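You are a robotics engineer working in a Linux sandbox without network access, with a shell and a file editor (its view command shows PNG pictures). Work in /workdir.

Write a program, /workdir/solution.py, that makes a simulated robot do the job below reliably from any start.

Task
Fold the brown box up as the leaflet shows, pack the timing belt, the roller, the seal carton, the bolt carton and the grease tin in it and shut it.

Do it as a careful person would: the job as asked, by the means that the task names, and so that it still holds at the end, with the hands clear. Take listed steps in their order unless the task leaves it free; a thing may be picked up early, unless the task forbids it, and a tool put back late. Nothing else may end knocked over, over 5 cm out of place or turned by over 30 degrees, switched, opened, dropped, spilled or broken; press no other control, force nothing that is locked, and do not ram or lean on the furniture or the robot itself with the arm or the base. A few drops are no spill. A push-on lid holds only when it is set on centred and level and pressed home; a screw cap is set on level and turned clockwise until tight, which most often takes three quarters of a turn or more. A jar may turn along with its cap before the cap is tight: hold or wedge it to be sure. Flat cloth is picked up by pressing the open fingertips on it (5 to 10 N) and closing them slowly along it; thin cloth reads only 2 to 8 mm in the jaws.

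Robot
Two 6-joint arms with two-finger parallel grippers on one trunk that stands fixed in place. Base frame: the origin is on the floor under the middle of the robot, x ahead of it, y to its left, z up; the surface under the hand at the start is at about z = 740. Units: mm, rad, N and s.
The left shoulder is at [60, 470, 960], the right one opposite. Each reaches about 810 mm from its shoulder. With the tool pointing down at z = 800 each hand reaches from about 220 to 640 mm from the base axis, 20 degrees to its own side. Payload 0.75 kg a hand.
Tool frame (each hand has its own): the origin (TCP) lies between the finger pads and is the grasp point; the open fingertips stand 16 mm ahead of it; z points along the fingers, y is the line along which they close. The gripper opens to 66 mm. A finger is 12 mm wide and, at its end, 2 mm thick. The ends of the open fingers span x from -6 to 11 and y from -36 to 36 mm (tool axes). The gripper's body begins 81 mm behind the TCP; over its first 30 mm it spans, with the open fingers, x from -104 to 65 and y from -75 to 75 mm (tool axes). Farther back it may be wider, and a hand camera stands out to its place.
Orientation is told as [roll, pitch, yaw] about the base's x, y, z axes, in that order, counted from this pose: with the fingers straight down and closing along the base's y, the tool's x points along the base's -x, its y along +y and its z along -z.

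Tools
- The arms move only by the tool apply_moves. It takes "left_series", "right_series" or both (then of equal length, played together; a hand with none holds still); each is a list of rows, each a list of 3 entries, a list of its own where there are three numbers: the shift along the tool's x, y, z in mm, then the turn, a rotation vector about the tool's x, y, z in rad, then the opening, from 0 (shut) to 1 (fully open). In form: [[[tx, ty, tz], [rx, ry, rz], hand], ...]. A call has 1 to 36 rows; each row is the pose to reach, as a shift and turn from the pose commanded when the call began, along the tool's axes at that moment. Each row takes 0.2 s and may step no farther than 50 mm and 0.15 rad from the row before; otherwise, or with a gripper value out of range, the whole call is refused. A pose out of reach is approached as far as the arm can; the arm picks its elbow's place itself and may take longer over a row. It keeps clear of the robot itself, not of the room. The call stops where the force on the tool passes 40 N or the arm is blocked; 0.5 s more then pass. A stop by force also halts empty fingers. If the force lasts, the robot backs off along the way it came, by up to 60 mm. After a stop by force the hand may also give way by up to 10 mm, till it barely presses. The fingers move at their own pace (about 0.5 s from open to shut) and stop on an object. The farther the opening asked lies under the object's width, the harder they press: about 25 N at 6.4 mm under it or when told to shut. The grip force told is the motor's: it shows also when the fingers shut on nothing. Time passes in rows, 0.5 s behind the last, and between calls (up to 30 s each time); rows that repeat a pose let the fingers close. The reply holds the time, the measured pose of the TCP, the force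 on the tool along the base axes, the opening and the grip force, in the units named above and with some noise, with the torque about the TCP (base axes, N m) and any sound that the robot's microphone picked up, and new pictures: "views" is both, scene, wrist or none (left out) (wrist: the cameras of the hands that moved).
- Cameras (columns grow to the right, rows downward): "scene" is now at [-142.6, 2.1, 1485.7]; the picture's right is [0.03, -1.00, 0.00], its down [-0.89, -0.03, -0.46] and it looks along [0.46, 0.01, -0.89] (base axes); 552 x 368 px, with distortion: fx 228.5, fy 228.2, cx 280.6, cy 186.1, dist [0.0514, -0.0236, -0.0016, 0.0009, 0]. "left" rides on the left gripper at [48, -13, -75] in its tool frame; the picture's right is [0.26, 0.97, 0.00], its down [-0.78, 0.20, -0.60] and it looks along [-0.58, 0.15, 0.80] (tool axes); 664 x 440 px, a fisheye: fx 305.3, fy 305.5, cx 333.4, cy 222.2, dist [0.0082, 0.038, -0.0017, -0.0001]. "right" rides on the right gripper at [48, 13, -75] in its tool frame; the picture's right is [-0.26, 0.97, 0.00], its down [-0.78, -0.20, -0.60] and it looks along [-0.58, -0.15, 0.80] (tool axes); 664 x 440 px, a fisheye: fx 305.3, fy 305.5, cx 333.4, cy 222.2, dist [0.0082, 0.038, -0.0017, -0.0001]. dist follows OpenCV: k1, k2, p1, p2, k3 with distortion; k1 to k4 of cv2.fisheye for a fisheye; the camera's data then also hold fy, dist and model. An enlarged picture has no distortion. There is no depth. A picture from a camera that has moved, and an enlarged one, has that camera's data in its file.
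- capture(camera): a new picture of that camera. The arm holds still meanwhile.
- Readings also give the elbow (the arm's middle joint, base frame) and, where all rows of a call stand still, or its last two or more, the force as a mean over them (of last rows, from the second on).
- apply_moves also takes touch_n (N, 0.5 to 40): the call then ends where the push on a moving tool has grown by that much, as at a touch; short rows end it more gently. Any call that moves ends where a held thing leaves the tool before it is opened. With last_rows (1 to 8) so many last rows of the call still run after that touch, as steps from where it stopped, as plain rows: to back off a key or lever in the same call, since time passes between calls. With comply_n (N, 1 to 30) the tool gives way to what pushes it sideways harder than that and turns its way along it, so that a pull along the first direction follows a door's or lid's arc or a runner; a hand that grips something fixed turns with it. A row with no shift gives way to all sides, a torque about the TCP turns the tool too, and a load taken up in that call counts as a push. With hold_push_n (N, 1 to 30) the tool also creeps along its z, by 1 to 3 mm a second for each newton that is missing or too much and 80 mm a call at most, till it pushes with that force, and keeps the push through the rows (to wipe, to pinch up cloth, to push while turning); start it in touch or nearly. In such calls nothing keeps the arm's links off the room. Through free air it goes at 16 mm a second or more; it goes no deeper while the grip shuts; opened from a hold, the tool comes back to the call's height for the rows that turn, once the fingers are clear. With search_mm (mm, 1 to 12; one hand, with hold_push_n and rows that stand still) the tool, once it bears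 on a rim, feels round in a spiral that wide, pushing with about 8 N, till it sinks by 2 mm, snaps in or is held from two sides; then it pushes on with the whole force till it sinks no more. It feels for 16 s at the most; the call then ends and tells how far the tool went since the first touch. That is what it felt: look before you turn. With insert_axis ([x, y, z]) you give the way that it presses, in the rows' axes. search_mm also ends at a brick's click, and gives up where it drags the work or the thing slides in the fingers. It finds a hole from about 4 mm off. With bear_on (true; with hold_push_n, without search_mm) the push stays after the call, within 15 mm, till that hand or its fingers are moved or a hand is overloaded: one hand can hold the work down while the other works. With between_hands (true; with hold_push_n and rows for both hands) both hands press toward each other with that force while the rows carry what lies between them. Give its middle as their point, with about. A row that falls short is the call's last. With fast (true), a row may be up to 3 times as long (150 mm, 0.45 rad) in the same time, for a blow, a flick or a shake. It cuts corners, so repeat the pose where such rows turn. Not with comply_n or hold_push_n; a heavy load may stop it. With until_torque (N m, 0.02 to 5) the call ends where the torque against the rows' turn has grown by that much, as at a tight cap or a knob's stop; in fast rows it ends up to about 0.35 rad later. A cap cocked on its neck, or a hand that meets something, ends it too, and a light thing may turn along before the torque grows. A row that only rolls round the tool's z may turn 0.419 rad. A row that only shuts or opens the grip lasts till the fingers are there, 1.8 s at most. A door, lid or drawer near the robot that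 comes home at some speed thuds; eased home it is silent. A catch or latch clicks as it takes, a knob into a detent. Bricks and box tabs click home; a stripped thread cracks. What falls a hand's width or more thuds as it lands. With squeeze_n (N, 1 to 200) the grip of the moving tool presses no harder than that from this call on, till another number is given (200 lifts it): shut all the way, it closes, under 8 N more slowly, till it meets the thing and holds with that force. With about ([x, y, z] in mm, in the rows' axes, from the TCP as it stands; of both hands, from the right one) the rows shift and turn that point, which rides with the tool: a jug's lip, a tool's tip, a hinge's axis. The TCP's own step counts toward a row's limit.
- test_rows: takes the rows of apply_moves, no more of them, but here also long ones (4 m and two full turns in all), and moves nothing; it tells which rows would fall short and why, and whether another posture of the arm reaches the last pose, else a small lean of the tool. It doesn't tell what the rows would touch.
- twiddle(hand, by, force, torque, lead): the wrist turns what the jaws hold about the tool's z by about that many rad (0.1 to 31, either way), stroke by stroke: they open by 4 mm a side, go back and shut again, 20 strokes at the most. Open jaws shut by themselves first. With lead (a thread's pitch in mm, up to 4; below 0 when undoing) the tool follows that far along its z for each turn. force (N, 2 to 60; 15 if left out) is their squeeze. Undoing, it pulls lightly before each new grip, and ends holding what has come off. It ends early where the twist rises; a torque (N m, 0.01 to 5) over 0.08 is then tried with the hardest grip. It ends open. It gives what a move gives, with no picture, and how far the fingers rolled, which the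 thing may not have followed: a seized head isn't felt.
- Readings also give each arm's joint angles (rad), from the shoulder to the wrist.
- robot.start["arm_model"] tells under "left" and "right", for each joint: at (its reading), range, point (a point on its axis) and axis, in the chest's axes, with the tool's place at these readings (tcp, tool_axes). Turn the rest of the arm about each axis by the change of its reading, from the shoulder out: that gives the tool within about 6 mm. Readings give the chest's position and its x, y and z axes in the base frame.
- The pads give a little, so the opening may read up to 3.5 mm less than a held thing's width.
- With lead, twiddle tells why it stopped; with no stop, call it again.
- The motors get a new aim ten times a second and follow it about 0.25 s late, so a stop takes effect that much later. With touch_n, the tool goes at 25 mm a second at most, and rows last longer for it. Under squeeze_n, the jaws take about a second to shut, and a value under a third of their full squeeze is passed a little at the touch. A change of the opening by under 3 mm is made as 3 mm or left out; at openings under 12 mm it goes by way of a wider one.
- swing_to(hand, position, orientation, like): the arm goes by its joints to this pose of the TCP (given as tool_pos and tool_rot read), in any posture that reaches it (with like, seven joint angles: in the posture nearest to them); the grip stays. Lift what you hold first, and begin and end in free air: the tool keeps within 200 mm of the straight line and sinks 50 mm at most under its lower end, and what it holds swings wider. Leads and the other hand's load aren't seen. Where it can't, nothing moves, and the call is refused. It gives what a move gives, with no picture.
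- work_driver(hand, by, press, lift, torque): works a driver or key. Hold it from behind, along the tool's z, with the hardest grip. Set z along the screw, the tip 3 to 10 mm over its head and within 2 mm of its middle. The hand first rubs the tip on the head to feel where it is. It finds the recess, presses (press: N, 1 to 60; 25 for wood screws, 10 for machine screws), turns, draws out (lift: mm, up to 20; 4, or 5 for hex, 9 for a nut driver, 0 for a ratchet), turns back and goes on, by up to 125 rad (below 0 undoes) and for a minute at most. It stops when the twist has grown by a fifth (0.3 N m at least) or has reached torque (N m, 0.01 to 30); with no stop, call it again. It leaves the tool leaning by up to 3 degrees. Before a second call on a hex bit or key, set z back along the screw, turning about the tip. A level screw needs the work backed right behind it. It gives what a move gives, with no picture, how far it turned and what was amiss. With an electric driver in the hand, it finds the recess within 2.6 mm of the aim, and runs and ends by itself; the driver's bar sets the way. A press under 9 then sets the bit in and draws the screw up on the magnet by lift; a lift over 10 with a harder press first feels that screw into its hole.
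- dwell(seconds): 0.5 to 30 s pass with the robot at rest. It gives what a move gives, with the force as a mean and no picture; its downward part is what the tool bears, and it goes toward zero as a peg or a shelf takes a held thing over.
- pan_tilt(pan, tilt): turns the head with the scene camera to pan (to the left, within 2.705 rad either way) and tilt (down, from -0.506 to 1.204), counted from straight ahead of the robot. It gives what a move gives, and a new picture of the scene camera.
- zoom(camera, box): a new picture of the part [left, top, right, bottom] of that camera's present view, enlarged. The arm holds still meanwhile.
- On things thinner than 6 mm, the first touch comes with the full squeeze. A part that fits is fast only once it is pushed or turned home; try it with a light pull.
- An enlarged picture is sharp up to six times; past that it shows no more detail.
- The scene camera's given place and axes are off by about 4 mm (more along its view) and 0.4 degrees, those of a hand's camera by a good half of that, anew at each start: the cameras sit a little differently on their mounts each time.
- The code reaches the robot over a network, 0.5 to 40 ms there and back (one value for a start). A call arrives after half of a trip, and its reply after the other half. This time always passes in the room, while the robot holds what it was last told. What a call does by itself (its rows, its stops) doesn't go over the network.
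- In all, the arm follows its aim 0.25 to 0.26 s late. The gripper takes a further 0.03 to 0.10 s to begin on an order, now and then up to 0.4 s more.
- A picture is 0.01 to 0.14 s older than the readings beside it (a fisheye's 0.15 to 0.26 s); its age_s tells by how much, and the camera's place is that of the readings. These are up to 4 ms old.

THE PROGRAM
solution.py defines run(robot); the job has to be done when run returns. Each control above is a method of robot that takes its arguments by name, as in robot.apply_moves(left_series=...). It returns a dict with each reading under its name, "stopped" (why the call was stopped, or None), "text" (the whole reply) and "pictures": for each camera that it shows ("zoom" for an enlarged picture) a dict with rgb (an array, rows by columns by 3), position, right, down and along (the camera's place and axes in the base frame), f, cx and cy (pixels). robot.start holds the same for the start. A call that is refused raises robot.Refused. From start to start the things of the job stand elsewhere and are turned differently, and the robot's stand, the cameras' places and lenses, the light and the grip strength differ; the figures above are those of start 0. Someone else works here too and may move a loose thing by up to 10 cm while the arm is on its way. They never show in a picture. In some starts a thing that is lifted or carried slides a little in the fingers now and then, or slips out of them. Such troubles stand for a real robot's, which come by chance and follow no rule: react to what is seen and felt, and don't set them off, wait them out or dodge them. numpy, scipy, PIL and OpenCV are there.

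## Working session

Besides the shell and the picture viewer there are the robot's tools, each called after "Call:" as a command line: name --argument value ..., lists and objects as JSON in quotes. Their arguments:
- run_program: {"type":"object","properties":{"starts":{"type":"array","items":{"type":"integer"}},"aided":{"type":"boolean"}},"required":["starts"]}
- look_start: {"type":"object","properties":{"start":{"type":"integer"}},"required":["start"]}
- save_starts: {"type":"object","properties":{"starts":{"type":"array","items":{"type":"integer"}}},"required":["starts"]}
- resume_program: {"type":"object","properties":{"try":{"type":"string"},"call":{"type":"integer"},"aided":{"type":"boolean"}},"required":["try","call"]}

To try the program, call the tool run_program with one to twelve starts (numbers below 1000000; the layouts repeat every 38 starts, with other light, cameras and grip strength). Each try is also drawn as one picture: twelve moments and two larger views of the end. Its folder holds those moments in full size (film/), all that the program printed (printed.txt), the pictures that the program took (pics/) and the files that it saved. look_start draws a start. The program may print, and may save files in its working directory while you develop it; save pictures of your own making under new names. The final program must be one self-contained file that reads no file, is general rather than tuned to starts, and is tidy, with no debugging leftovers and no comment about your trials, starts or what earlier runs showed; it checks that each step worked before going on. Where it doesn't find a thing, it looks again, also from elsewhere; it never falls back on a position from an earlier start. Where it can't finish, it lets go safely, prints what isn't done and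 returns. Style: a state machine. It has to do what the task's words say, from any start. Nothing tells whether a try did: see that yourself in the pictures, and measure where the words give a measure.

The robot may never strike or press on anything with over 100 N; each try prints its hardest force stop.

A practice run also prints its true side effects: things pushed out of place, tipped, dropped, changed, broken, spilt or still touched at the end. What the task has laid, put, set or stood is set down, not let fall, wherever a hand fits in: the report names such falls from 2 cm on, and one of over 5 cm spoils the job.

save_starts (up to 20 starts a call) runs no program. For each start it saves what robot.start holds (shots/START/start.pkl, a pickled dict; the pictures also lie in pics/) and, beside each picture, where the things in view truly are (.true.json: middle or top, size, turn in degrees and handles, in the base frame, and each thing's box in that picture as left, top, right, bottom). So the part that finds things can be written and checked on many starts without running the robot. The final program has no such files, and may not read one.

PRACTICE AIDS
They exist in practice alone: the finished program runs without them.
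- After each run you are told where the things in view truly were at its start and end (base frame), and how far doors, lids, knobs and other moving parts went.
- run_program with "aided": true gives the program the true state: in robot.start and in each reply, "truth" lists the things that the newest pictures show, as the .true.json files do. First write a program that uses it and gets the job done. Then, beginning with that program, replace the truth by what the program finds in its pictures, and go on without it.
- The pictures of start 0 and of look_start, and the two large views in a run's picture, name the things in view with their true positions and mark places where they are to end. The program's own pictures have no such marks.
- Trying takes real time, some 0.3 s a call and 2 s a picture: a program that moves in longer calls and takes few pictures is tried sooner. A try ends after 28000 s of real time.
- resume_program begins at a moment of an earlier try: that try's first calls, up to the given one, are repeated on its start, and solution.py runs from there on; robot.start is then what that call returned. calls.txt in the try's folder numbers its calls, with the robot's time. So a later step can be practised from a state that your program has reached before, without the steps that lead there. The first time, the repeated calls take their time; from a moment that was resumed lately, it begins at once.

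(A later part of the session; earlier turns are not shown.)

View /workdir/pics/m.png

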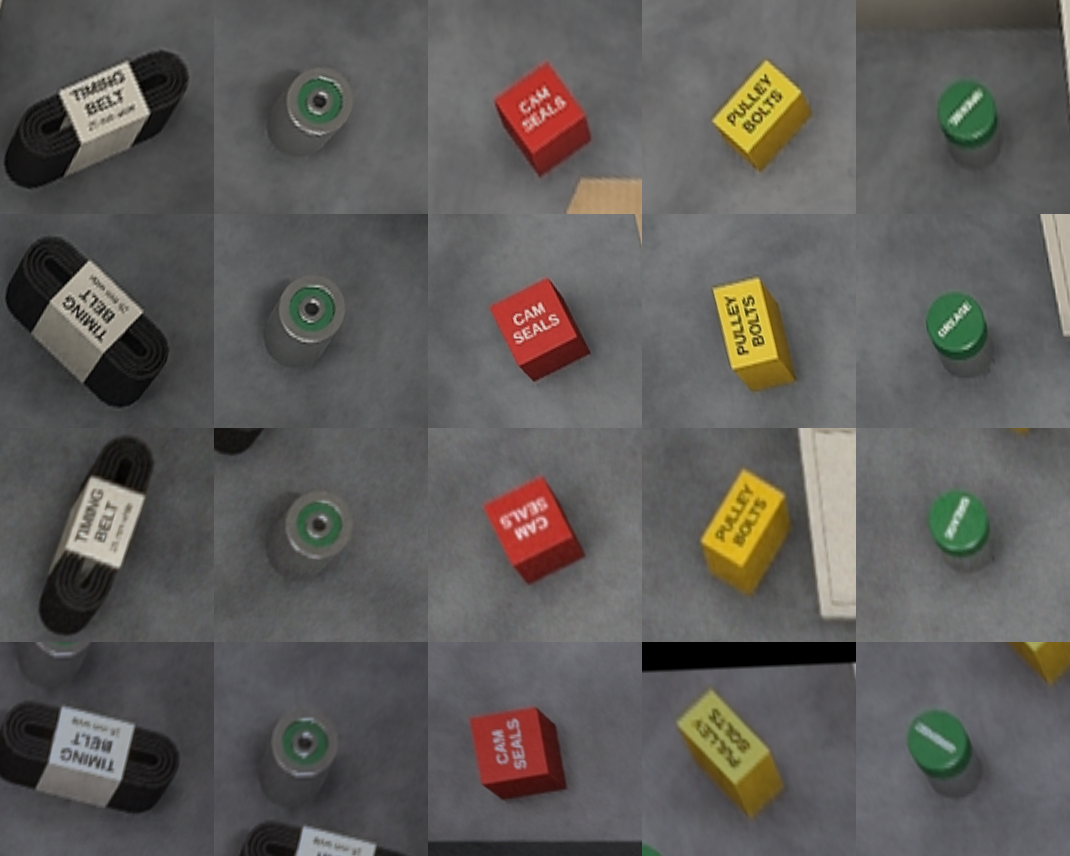

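```bash
cd /workdir; ls; ls src dev; cat src/p1_model.py
```

```text
dev
pics
runs
shots
solution.py
src
start0
dev:
a10.py
a11.py
a12.py
a13.py
a14.py
a15.py
a16.py
a17.py
a5.py
a6.py
a7.py
a8.py
a9.py
base.py
cal_obs.pkl
cam.py
e1.py
e10.py
e11.py
e12.py
e13.py
e14.py
e15.py
e16.py
e17.py
e18.py
e19.py
e2.py
e20.py
e21.py
e22.py
e23.py
e24.py
e25.py
e26.py
e27.py
e28.py
e29.py
e3.py
e30.py
e31.py
e32.py
e33.py
e34.py
e35.py
e36.py
e37.py
e38.py
e39.py
e4.py
e40.py
e41.py
e5.py
e6.py
e7.py
e8.py
e9.py
fold.py
h.py
kin.py
last.sh
lib0.py
lid.py
mk.sh
mo.py
mont.py
pack.py
poses.npy
zm.py

src:
p1_model.py
p2_arms.py
"""Fold a die-cut box with two arms, pack five parts into it and shut it.

Lengths are in mm and forces in N; hinge angles and leans are in degrees, joint angles and yaws in rad.
The box frame has its origin on the table under the middle of the box floor, with Y toward the lid.
"Far" and "near" are the box's +X and -X sides.
"""
from collections import Counter, namedtuple
from itertools import product

import cv2
import numpy as np
from scipy.ndimage import gaussian_filter1d
from scipy.optimize import least_squares

TABLE = 740.0
ZERO = np.zeros(3)
EX, EY, UP = np.eye(3)


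class Trouble(Exception):
    """A step did not work; the state machine clears the hands and tries it again."""


# ------------------------------------------------------------------------------------------- geometry

def unit(v):
    return np.asarray(v, float) / np.linalg.norm(v)


def rotation(vector):
    return cv2.Rodrigues(np.array(vector, float))[0]


def rotation_vector(matrix):
    return cv2.Rodrigues(np.array(matrix, float))[0].ravel()


def roll(a):
    c, s = np.cos(a), np.sin(a)
    return np.array([[1, 0, 0], [0, c, -s], [0, s, c]])


def pitch(a):
    c, s = np.cos(a), np.sin(a)
    return np.array([[c, 0, s], [0, 1, 0], [-s, 0, c]])


def yaw(a):
    c, s = np.cos(a), np.sin(a)
    return np.array([[c, -s, 0], [s, c, 0], [0, 0, 1]])


def heading(degrees):
    return np.array([np.cos(np.radians(degrees)), np.sin(np.radians(degrees))])


def tool_axes(closing, lean=ZERO):
    """Axes of a hand that points down and closes along `closing`, its wrist tilted by the vector `lean`."""
    y = unit(closing)
    return rotation(np.cross(UP, np.radians(lean))) @ np.column_stack([np.cross(y, -UP), y, -UP])


def hull(points):
    """The corners of the convex hull of plane points, counter-clockwise, as indices."""
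    return cv2.convexHull(np.asarray(points, np.float32), returnPoints=False).ravel()


def outward(polygon):
    side = np.roll(polygon, -1, 0) - polygon
    return np.c_[side[:, 1], -side[:, 0]] / np.maximum(np.linalg.norm(side, axis=1), 1e-9)[:, None]


def outside(polygon, points):
    """How far points lie beyond the sides of a convex polygon (negative inside)."""
    normals = outward(polygon)
    return (points @ normals.T - (normals * polygon).sum(1)).max(-1)


Solid = namedtuple('Solid', 'centre axes half')


def block(low, high, axes=np.eye(3), origin=ZERO):
    low, high = np.array(low, float), np.array(high, float)
    return Solid(origin + axes @ (low + high) / 2, axes, (high - low) / 2)


class Solids:
    """A set of oriented blocks that tells its distance from spheres."""

    def __init__(self, solids):
        self.centres, self.axes, self.halves = (np.array(v) for v in zip(*solids))

    def distance(self, spheres):
        beyond = np.abs((spheres[:, :3] - self.centres[:, None]) @ self.axes) - self.halves[:, None]
        distance = np.linalg.norm(np.maximum(beyond, 0), axis=2) + np.minimum(beyond.max(2), 0)
        return (distance - spheres[:, 3]).min()


def sphere_gap(a, b):
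    return (np.linalg.norm(a[:, None, :3] - b[:, :3], axis=2) - a[:, 3:] - b[:, 3]).min()


# ------------------------------------------------------------------------------------------- the things

CARD = 3.0
WALL, WALL_TOP, INNER_WALL, LID, FLAP = 48.1, 6.7, 45.9, 173.0, 40.0
HALF_X, HALF_Y, EAR_Y, WING_X = 101.5, 91.6, 88.2, 97.0
SIDES = {'far': 1, 'near': -1}

Panel = namedtuple('Panel', 'parent hinge axis corners')


def make_panels():
    """The blank lying flat, parents first. A positive angle lifts a panel toward its parent's inner face."""
    panels = {}

    def add(name, parent, hinge, away, outline):
        corners = np.array([(x, y, z) for z in (0, CARD) for x, y in outline], float)
        panels[name] = Panel(parent, np.r_[hinge, CARD / 2], np.cross(away, UP), corners)

    def across(*half):
        return [(s * x, y) for x, y in half for s in (1, -1)]

    add('floor', None, (0, 0), EX, across((HALF_X, -HALF_Y), (HALF_X, HALF_Y)))
    add('front wall', 'floor', (0, -HALF_Y), -EY, across((103, -HALF_Y), (103, -139.7)))
    add('wall top', 'front wall', (0, -139.7), -EY, across((99, -139.7), (99, -146.4)))
    add('inner wall', 'wall top', (0, -146.4), -EY, across((98.7, -146.4), (95.8, -192.3)))
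    add('back wall', 'floor', (0, HALF_Y), EY, across((HALF_X, HALF_Y), (HALF_X, 139.7)))
    add('lid', 'back wall', (0, 139.7), EY, across((WING_X, 139.7), (WING_X, 312.7)))
    add('flap', 'lid', (0, 312.7), EY, across((93, 312.7), (81, 352.7)))
    for end, s in SIDES.items():
        def mirrored(*outline):
            return [(s * x, y) for x, y in outline]

        add(f'{end} tab', 'inner wall', (0, -192.3), -EY,
            mirrored((38.5, -192.3), (40.5, -195.3), (71.5, -195.3), (73.5, -192.3)))
        add(f'{end} side', 'floor', (s * HALF_X, 0), s * EX,
            mirrored((HALF_X, -EAR_Y), (149.6, -EAR_Y), (149.6, EAR_Y), (HALF_X, EAR_Y)))
        add(f'{end} front ear', f'{end} side', (0, -EAR_Y), -EY,
            mirrored((104.5, -EAR_Y), (104.5, -148.2), (137.5, -148.2), (147.6, -128.2), (147.6, -EAR_Y)))
        add(f'{end} back ear', f'{end} side', (0, EAR_Y), EY,
            mirrored((104.5, EAR_Y), (104.5, 143.2), (138, 143.2), (147.6, 123.2), (147.6, EAR_Y)))
        add(f'{end} wing', 'lid', (s * WING_X, 0), s * EX,
            mirrored((WING_X, 146), (104, 147.5), (113, 153), (122, 163), (130, 175.5), (137, 189), (137, 290.5),
                     (WING_X, 306)))
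    return panels


PANELS = make_panels()


def spring_back(angle):
    """Where a crease comes to rest after it was bent this far."""
    return max(0.0, 0.65 * (angle - 15))


def spring(angle, farthest=0.0):
    """How far (rad) a crease at `angle` is strained, once it has been bent as far as `farthest`."""
    return max(0.0, np.radians(angle - max(0.0, 0.68 * (max(farthest, angle) - 15))))


class Box:
    """Where the box stands and how each crease is bent."""

    def __init__(self, x, y, turn, angles=None):
        self.place = np.array([x, y, turn], float)
        self.angles = dict(angles or dict.fromkeys(PANELS, 0.0))

    @property
    def axes(self):
        return yaw(self.place[2])

    @property
    def origin(self):
        return np.r_[self.place[:2], TABLE]

    def at(self, *point):
        return self.origin + self.axes @ np.array(point, float)

    def local(self, point):
        return (point - self.origin) @ self.axes

    def tool(self, closing, lean=ZERO):
        return self.axes @ tool_axes(closing, lean)

    def frames(self):
        """For each panel the turn and shift that take its flat coordinates to the base frame."""
        frames = {None: (self.axes, self.origin)}
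        for name, panel in PANELS.items():
            axes, shift = frames[panel.parent]
            bend = rotation(panel.axis * np.radians(self.angles[name]))
            frames[name] = axes @ bend, shift + axes @ (panel.hinge - bend @ panel.hinge)
        del frames[None]
        return frames

    def corners(self):
        return [PANELS[name].corners @ axes.T + shift for name, (axes, shift) in self.frames().items()]

    def solids(self):
        return [block(PANELS[name].corners.min(0), PANELS[name].corners.max(0), *frame)
                for name, frame in self.frames().items()]


# size: length, width, height; slot: its place in the box; closing: the box axis along which it is held there
Kind = namedtuple('Kind', 'size shape slot closing')
KINDS = {
    'timing belt': Kind((137, 43, 26), 'oval', (-52, 2), EX),
    'roller': Kind((50, 50, 27), 'round', (58, -30), EY),
    'seal carton': Kind((50, 50, 22), 'square', (5, 40), EY),
    'bolt carton': Kind((62, 36, 24), 'oblong', (1, -34), EX),
    'grease tin': Kind((44, 44, 24), 'round', (63, 36), EY),
}


class Item:
    """A part to be packed: the middle of its underside and the yaw of its length."""

    def __init__(self, name, foot, turn=0.0):
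        self.name, self.kind = name, KINDS[name]
        self.foot, self.turn = np.array(foot, float), turn

    def outline(self):
        length, width, _ = self.kind.size
        if self.kind.shape in ('square', 'oblong'):
            flat = np.array([(1, 1), (-1, 1), (-1, -1), (1, -1)]) * (length / 2, width / 2)
        else:
            flat = heading(np.arange(7.5, 360, 15)).T * width / 2
            flat[:, 0] += np.sign(flat[:, 0]) * (length - width) / 2
        return flat @ yaw(self.turn)[:2, :2].T + self.foot[:2]

    def solid(self):
        length, width, height = self.kind.size
        return block((-length / 2, -width / 2, 0), (length / 2, width / 2, height), yaw(self.turn), self.foot)

    def spheres(self):
        length, width, height = self.kind.size
        return np.array([np.r_[self.foot + yaw(self.turn) @ (x, y, height / 2), 15]
                         for x in np.linspace(12 - length / 2, length / 2 - 12, 2 + length // 60)
                         for y in (12 - width / 2, width / 2 - 12)])
```

```bash
cd /workdir; cat src/p2_arms.py
```

```text
# ------------------------------------------------------------------------------------------- the arms

UPPER_ARM, ELBOW_BEND, FOREARM, WRIST = np.hypot(59.55, 300), np.arctan2(59.55, 300), 300.0, 200.0
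JOINT_LOW = np.array([-3.03, -1.79, 0.25, -3.0, 0.03, -3.0])
JOINT_HIGH = np.array([3.03, 1.2, 3.08, 3.0, 2.15, 3.0])
COMPLIANCE = np.array([15, 3.3, 3.8, 11, 4.5, 80]) * 1e-3     # rad per N m
LAG_UP = np.array([2, 6, 6, 2, 1, 3]) * 1e-3                  # how far a joint stays behind its aim, rising
LAG_DOWN = np.array([-2, -19, -6, -2, -6, -2]) * 1e-3         # and falling
FINGERS_DOWN = np.diag([-1.0, 1.0, -1.0])
OPEN = 66.0
PLATFORM_EDGE, PLATFORM_TOP = 185.0, 813.0
OWN_BODY = [block((-400, -700, 600), (PLATFORM_EDGE, 700, PLATFORM_TOP)),
            block((0, 410, 800), (120, 530, 1000)), block((0, -530, 800), (120, -410, 1000))]

HAND_SPHERES = np.array([(-2, y, -83, 21) for y in (-57, -29, 0, 29, 57)]
                        + [(x, 0, -113, 28) for x in (-10, -40, -68, -92)]
                        + [(50, 0, -80, 24), (0, 0, -150, 38), (0, 0, -195, 42)], float)
FINGER_SPHERES = np.array([(-14, 14, -48, 15), (10, 14, -48, 15), (0, 9, -24, 14), (2, 6, -5, 9), (3, 2, 10, 6)], float)

# A pose on a straight way: a fingertip's place, the tool's axes, the opening, the force to exert, the rows to take.
Way = namedtuple('Way', 'tip axes opening push rows', defaults=(ZERO, None))
# One row: the true joint angles wanted, the lag and push allowed for, the opening, the joint angles to ask for.
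Row = namedtuple('Row', 'joints lag push opening order')


def fingertip(opening, finger=0):
    """The tip of the finger on the tool's +y or -y side (1, -1), or the point between both (0)."""
    return np.array([3.4, finger * opening / 2, 16.0])


class Arm:
    """One soft arm, steered by its true pose: the joints' zero errors, friction and give are allowed for."""

    def __init__(self, body, name):
        self.body, self.name = body, name
        self.sign = 1.0 if name == 'right' else -1.0
        self.shoulder = np.array([60.0, -self.sign * 470, 960.0])
        self.offsets = np.zeros(6)
        self.load = np.zeros((0, 4))
        self.sent = self.reading()
        self.row = Row(self.joints(), (LAG_UP + LAG_DOWN) / 2, ZERO, self.width, None)

    # ---- kinematics

    def forward(self, q):
        """The tool's place and axes, the elbow and the wrist."""
        swing = yaw(self.sign * q[0])
        elbow = self.shoulder + swing @ pitch(q[1] + ELBOW_BEND)[:, 2] * UPPER_ARM
        forearm = swing @ pitch(q[1] + q[2])
        wrist = elbow + forearm[:, 2] * FOREARM
        axes = forearm @ yaw(self.sign * q[3]) @ pitch(q[4]) @ yaw(self.sign * q[5])
        return wrist + axes[:, 2] * WRIST, axes, elbow, wrist

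    def inverse(self, place, axes):
        wrist = place - axes[:, 2] * WRIST - self.shoulder
        cosine = np.clip((wrist @ wrist - UPPER_ARM ** 2 - FOREARM ** 2) / (2 * UPPER_ARM * FOREARM), -1, 1)
        bend, swing = np.arccos(cosine), np.arctan2(wrist[1], wrist[0])
        lift = (np.arctan2(np.hypot(*wrist[:2]), wrist[2])
                - np.arctan2(FOREARM * np.sin(bend), UPPER_ARM + FOREARM * cosine))
        m = (yaw(swing) @ pitch(lift + bend)).T @ axes
        return np.array([self.sign * swing, lift - ELBOW_BEND, bend + ELBOW_BEND,
                         self.sign * np.arctan2(m[1, 2], m[0, 2]), np.arccos(np.clip(m[2, 2], -1, 1)),
                         self.sign * np.arctan2(m[2, 1], -m[2, 0])])

    def solve(self, way, finger=0):
        q = self.inverse(way.tip - way.axes @ fingertip(way.opening, finger), way.axes)
        return q if np.all((q > JOINT_LOW) & (q < JOINT_HIGH)) else None

    def jacobian(self, q):
        place, axes, elbow, wrist = self.forward(q)
        swing = yaw(self.sign * q[0])
        forearm = swing @ pitch(q[1] + q[2])
        joint_axes = np.array([self.sign * UP, swing[:, 1], swing[:, 1], self.sign * forearm[:, 2],
                               (forearm @ yaw(self.sign * q[3]))[:, 1], self.sign * axes[:, 2]])
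        levers = place - np.array([self.shoulder, self.shoulder, elbow, wrist, wrist, wrist])
        return np.c_[np.cross(joint_axes, levers) / 1000, joint_axes].T

    def spheres(self, q=None, opening=None):
        """Spheres (x, y, z, radius) that cover the hand, what it carries and the arm."""
        place, axes, elbow, wrist = self.forward(self.row.joints if q is None else q)
        finger = FINGER_SPHERES + (0, (self.row.opening if opening is None else opening) / 2, 0, 0)
        hand = np.vstack([finger, finger * (1, -1, 1, 1), HAND_SPHERES, self.load])
        hand[:, :3] = hand[:, :3] @ axes.T + place
        along = np.linspace(0.15, 1, 6)[:, None]
        links = np.vstack([wrist + along * (elbow - wrist), self.shoulder + along * (elbow - self.shoulder)])
        return np.vstack([hand, np.c_[links, np.full(len(links), 38)]])

    # ---- readings

    @property
    def other(self):
        return self.body.left if self is self.body.right else self.body.right

    @property
    def width(self):
        return min(OPEN, self.body.last[f'{self.name}_grip_width'])

    @property
    def squeeze(self):
        return self.body.last[f'{self.name}_grasp_force']

    @property
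    def axes(self):
        return self.forward(self.row.joints)[1]

    def reading(self):
        about_x, about_y, about_z = self.body.last[f'{self.name}_tool_rot']
        return (np.array(self.body.last[f'{self.name}_tool_pos'], float),
                yaw(about_z) @ pitch(about_y) @ roll(about_x) @ FINGERS_DOWN)

    def joints(self):
        q = np.delete(self.body.last[f'{self.name}_joint angles'], 2)
        (place, axes), (rough_place, rough_axes) = self.reading(), self.forward(q)[:2]
        j = self.jacobian(q)
        error = np.r_[(place - rough_place) / 1000, rotation_vector(axes @ rough_axes.T)]
        return q + np.linalg.solve(j.T @ j + 1e-4 * np.eye(6), j.T @ error) + self.offsets

    def tip(self, finger=0):
        place, axes = self.forward(self.joints())[:2]
        return place + axes @ fingertip(self.width, finger)

    def set_offsets(self, offsets):
        self.row = self.row._replace(joints=self.row.joints + offsets - self.offsets)
        self.offsets = offsets

    # ---- planning

    def line(self, ways, finger=0, step=25, turn=0.1):
        """Rows that take a fingertip straight from pose to pose."""
        q, lag, push, opening, _ = self.row
        place, axes = self.forward(q)[:2]
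        tip, rows = place + axes @ fingertip(opening, finger), []
        for way in ways:
            spin = rotation_vector(axes.T @ way.axes)
            count = way.rows or int(np.ceil(max(
                1, np.linalg.norm(way.tip - tip) / step, np.linalg.norm(spin) / turn,
                np.linalg.norm(way.push - push) / 6, abs(finger * (way.opening - opening)) / 6)))
            for u in np.arange(1, count + 1) / count:
                now = Way(tip + u * (way.tip - tip), axes @ rotation(u * spin),
                          opening + u * (way.opening - opening), push + u * (way.push - push))
                goal = self.solve(now, finger)
                if goal is None or np.abs(goal - q).max() > 1.5:
                    raise Trouble(f'a pose is out of the {self.name} hand\'s reach')
                lag, q = np.clip(lag + 4 * (goal - q), LAG_DOWN, LAG_UP), goal
                lever = now.axes @ fingertip(now.opening, finger) / 1000
                torque = self.jacobian(q).T @ np.r_[now.push, np.cross(lever, now.push)]
                rows.append(Row(q, lag, now.push, now.opening, q - self.offsets + lag + COMPLIANCE * torque))
            tip, axes, opening, push = way[:4]
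        return rows

    def clearance(self, q, opening, solids):
        spheres = self.spheres(q, opening)
        return min(solids.distance(spheres), sphere_gap(spheres, self.other.spheres()))

    def ease(self, ways, solids, finger=0):
        """How much room a run of poses leaves to the joints' limits and to obstacles: 1 is ample, 0 is none."""
        ease, before = 1.0, None
        for way in ways:
            q = self.solve(way, finger)
            if q is None or (before is not None and np.abs(q - before).max() > 2):
                return -9.0
            limits = min((q - JOINT_LOW).min(), (JOINT_HIGH - q).min(), q[2] - JOINT_LOW[2] - 0.15)
            ease, before = min(ease, limits / 0.3, self.clearance(q, way.opening, solids) / 20), q
        return ease

    def between(self, a, b, fine=1):
        stride = np.linalg.norm(self.forward(a)[0] - self.forward(b)[0])
        return np.linspace(a, b, 1 + int(np.ceil(fine * max(1, np.abs(b - a).sum() / 0.2, stride / 35))))[1:]

    def route(self, goal, opening, solids, margin):
        """Joint angles to pass on a free way to `goal`, found by growing a tree from each end."""
        start, random = self.row.joints, np.random.default_rng(0)
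        ends = [(q, self.clearance(q, opening, solids)) for q in (start, goal)]

        def free(a, b):
            return all(self.clearance(q, opening, solids)
                       > min(margin, *(room - 2 + 20 * np.abs(q - end)[:3].sum() for end, room in ends))
                       for q in random.permutation(self.between(a, b, 2)))

        if free(start, goal):
            return [goal]
        trees = [[start]], [[goal]]
        for n in range(500):
            spread = min(1.0, 0.15 + n / 120)
            q = start + np.clip(random.uniform(-0.3, 1.3), 0, 1) * (goal - start)
            q = q + spread * random.normal((-0.1, -0.3, 0, 0, 0, 0), (0.25, 0.2, 0.25, 0.3, 0.3, 0.4))
            q = np.clip(q, JOINT_LOW + 0.12, JOINT_HIGH - 0.05)
            if self.clearance(q, opening, solids) < margin / 2:
                continue
            joined = []
            for tree in trees:
                nearest = min(tree, key=lambda path: np.abs(path[-1] - q) @ (3, 3, 3, 1, 1, 0.5))
                branch = next((path for path in (tree[0], nearest) if free(path[-1], q)), None)
                if branch:
                    tree.append(branch + [q])
                    joined.append(tree[-1])
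            if len(joined) == 2:
                return joined[0][1:] + joined[1][-2::-1]
        raise Trouble(f'no free way for the {self.name} hand')

    # ---- moving

    def move(self, *ways, finger=0, step=25, turn=0.1, **options):
        return self.body.play({self: self.line(ways, finger, step, turn)}, **options)

    def shift(self, by, opening=None, push=ZERO, rows=None, **options):
        """Move from where the hand truly is, keeping its orientation."""
        opening = self.row.opening if opening is None else opening
        return self.move(Way(self.tip() + by, self.axes, opening, push, rows), **options)

    def travel(self, way, solids, finger=0, margin=15):
        """Go to a pose through free air."""
        goal = self.solve(way, finger)
        if goal is None:
            raise Trouble(f'a pose is out of the {self.name} hand\'s reach')
        q, rows = self.row.joints, []
        for corner in self.route(goal, max(way.opening, self.width), solids, margin):
            lag = np.clip(self.row.lag + 4 * (corner - q), LAG_DOWN, LAG_UP)
            rows += [Row(p, lag, ZERO, way.opening, p - self.offsets + lag) for p in [*self.between(q, corner), corner]]
            q = corner
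        return self.body.play({self: rows})

    def wait(self, seconds):
        return self.body.play({self: [self.row._replace(order=None)] * max(1, round(seconds / 0.2))})

    def settle(self, tip, finger=0):
        """Trim the push until the fingertip, in free air, is at `tip`; returns the push that this takes."""
        for _ in range(4):
            error = tip - self.tip(finger)
            if np.linalg.norm(error) < 1:
                break
            j = self.jacobian(self.row.joints)[:3]
            push = self.row.push + np.linalg.solve(1000 * (j * COMPLIANCE) @ j.T + 0.5 * np.eye(3), error)
            self.move(Way(tip, self.axes, self.row.opening, push, 1), finger=finger)
        return self.row.push


class Body:
    """Both arms and the link to the robot."""

    def __init__(self, robot):
        self.robot, self.last, self.clicks = robot, robot.start, 0
        self.left, self.right = self.arms = Arm(self, 'left'), Arm(self, 'right')

    def play(self, plans, **options):
        """Run rows on one arm or both. False: something left a grip. Any other stop raises Trouble."""
        series = {arm: self.fill(arm, rows) for arm, rows in plans.items()}
        length = max(map(len, series.values()))
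        for first in range(0, length, 36):
            call = {}
            for arm, steps in series.items():
                steps = (steps + steps[-1:] * length)[first:min(first + 36, length)]
                start, axes = arm.sent
                call[f'{arm.name}_series'] = [
                    [(axes.T @ (place - start)).tolist(), rotation_vector(axes.T @ turned).tolist(),
                     float(np.clip(row.opening / OPEN, 0, 1))] for (place, turned), row in steps]
                arm.sent, arm.row = steps[-1]
            self.last = self.robot.apply_moves(**call, **options)
            self.clicks += sum(line.count('click') for line in self.last['text'].split('\n') if 'heard' in line)
            if self.last['stopped'] or 'out of reach' in self.last['text']:
                return self.halted(series)
        return True

    @staticmethod
    def fill(arm, rows):
        """The tool poses to ask for, with more of them wherever a row would be too long."""
        (place, axes), steps = arm.sent, []
        for row in rows:
            goal, goal_axes = (place, axes) if row.order is None else arm.forward(row.order)[:2]
            spin = rotation_vector(axes.T @ goal_axes)
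            count = 1 + int(max(np.linalg.norm(goal - place) / 48, np.linalg.norm(spin) / 0.145))
            steps += [((place + u * (goal - place), axes @ rotation(u * spin)), row)
                      for u in np.arange(1, count + 1) / count]
            place, axes = goal, goal_axes
        return steps

    def halted(self, moving):
        """After a stop the robot counts from where the hands are, so a hand that was pressing is told again."""
        stopped, slipped = self.last['stopped'], 'held thing' in self.last['text']
        pressing = {arm: [arm.row._replace(order=arm.inverse(*arm.sent))] * 2 for arm in self.arms if arm not in moving}
        for arm in self.arms if stopped else moving:
            arm.sent = arm.reading()
            if arm in moving or not slipped:
                arm.row = arm.row._replace(joints=arm.joints(), push=ZERO)
        if not slipped:
            raise Trouble(f'a move was stopped: {stopped or "out of reach"}')
        if pressing:
            self.play(pressing)
        return False
```

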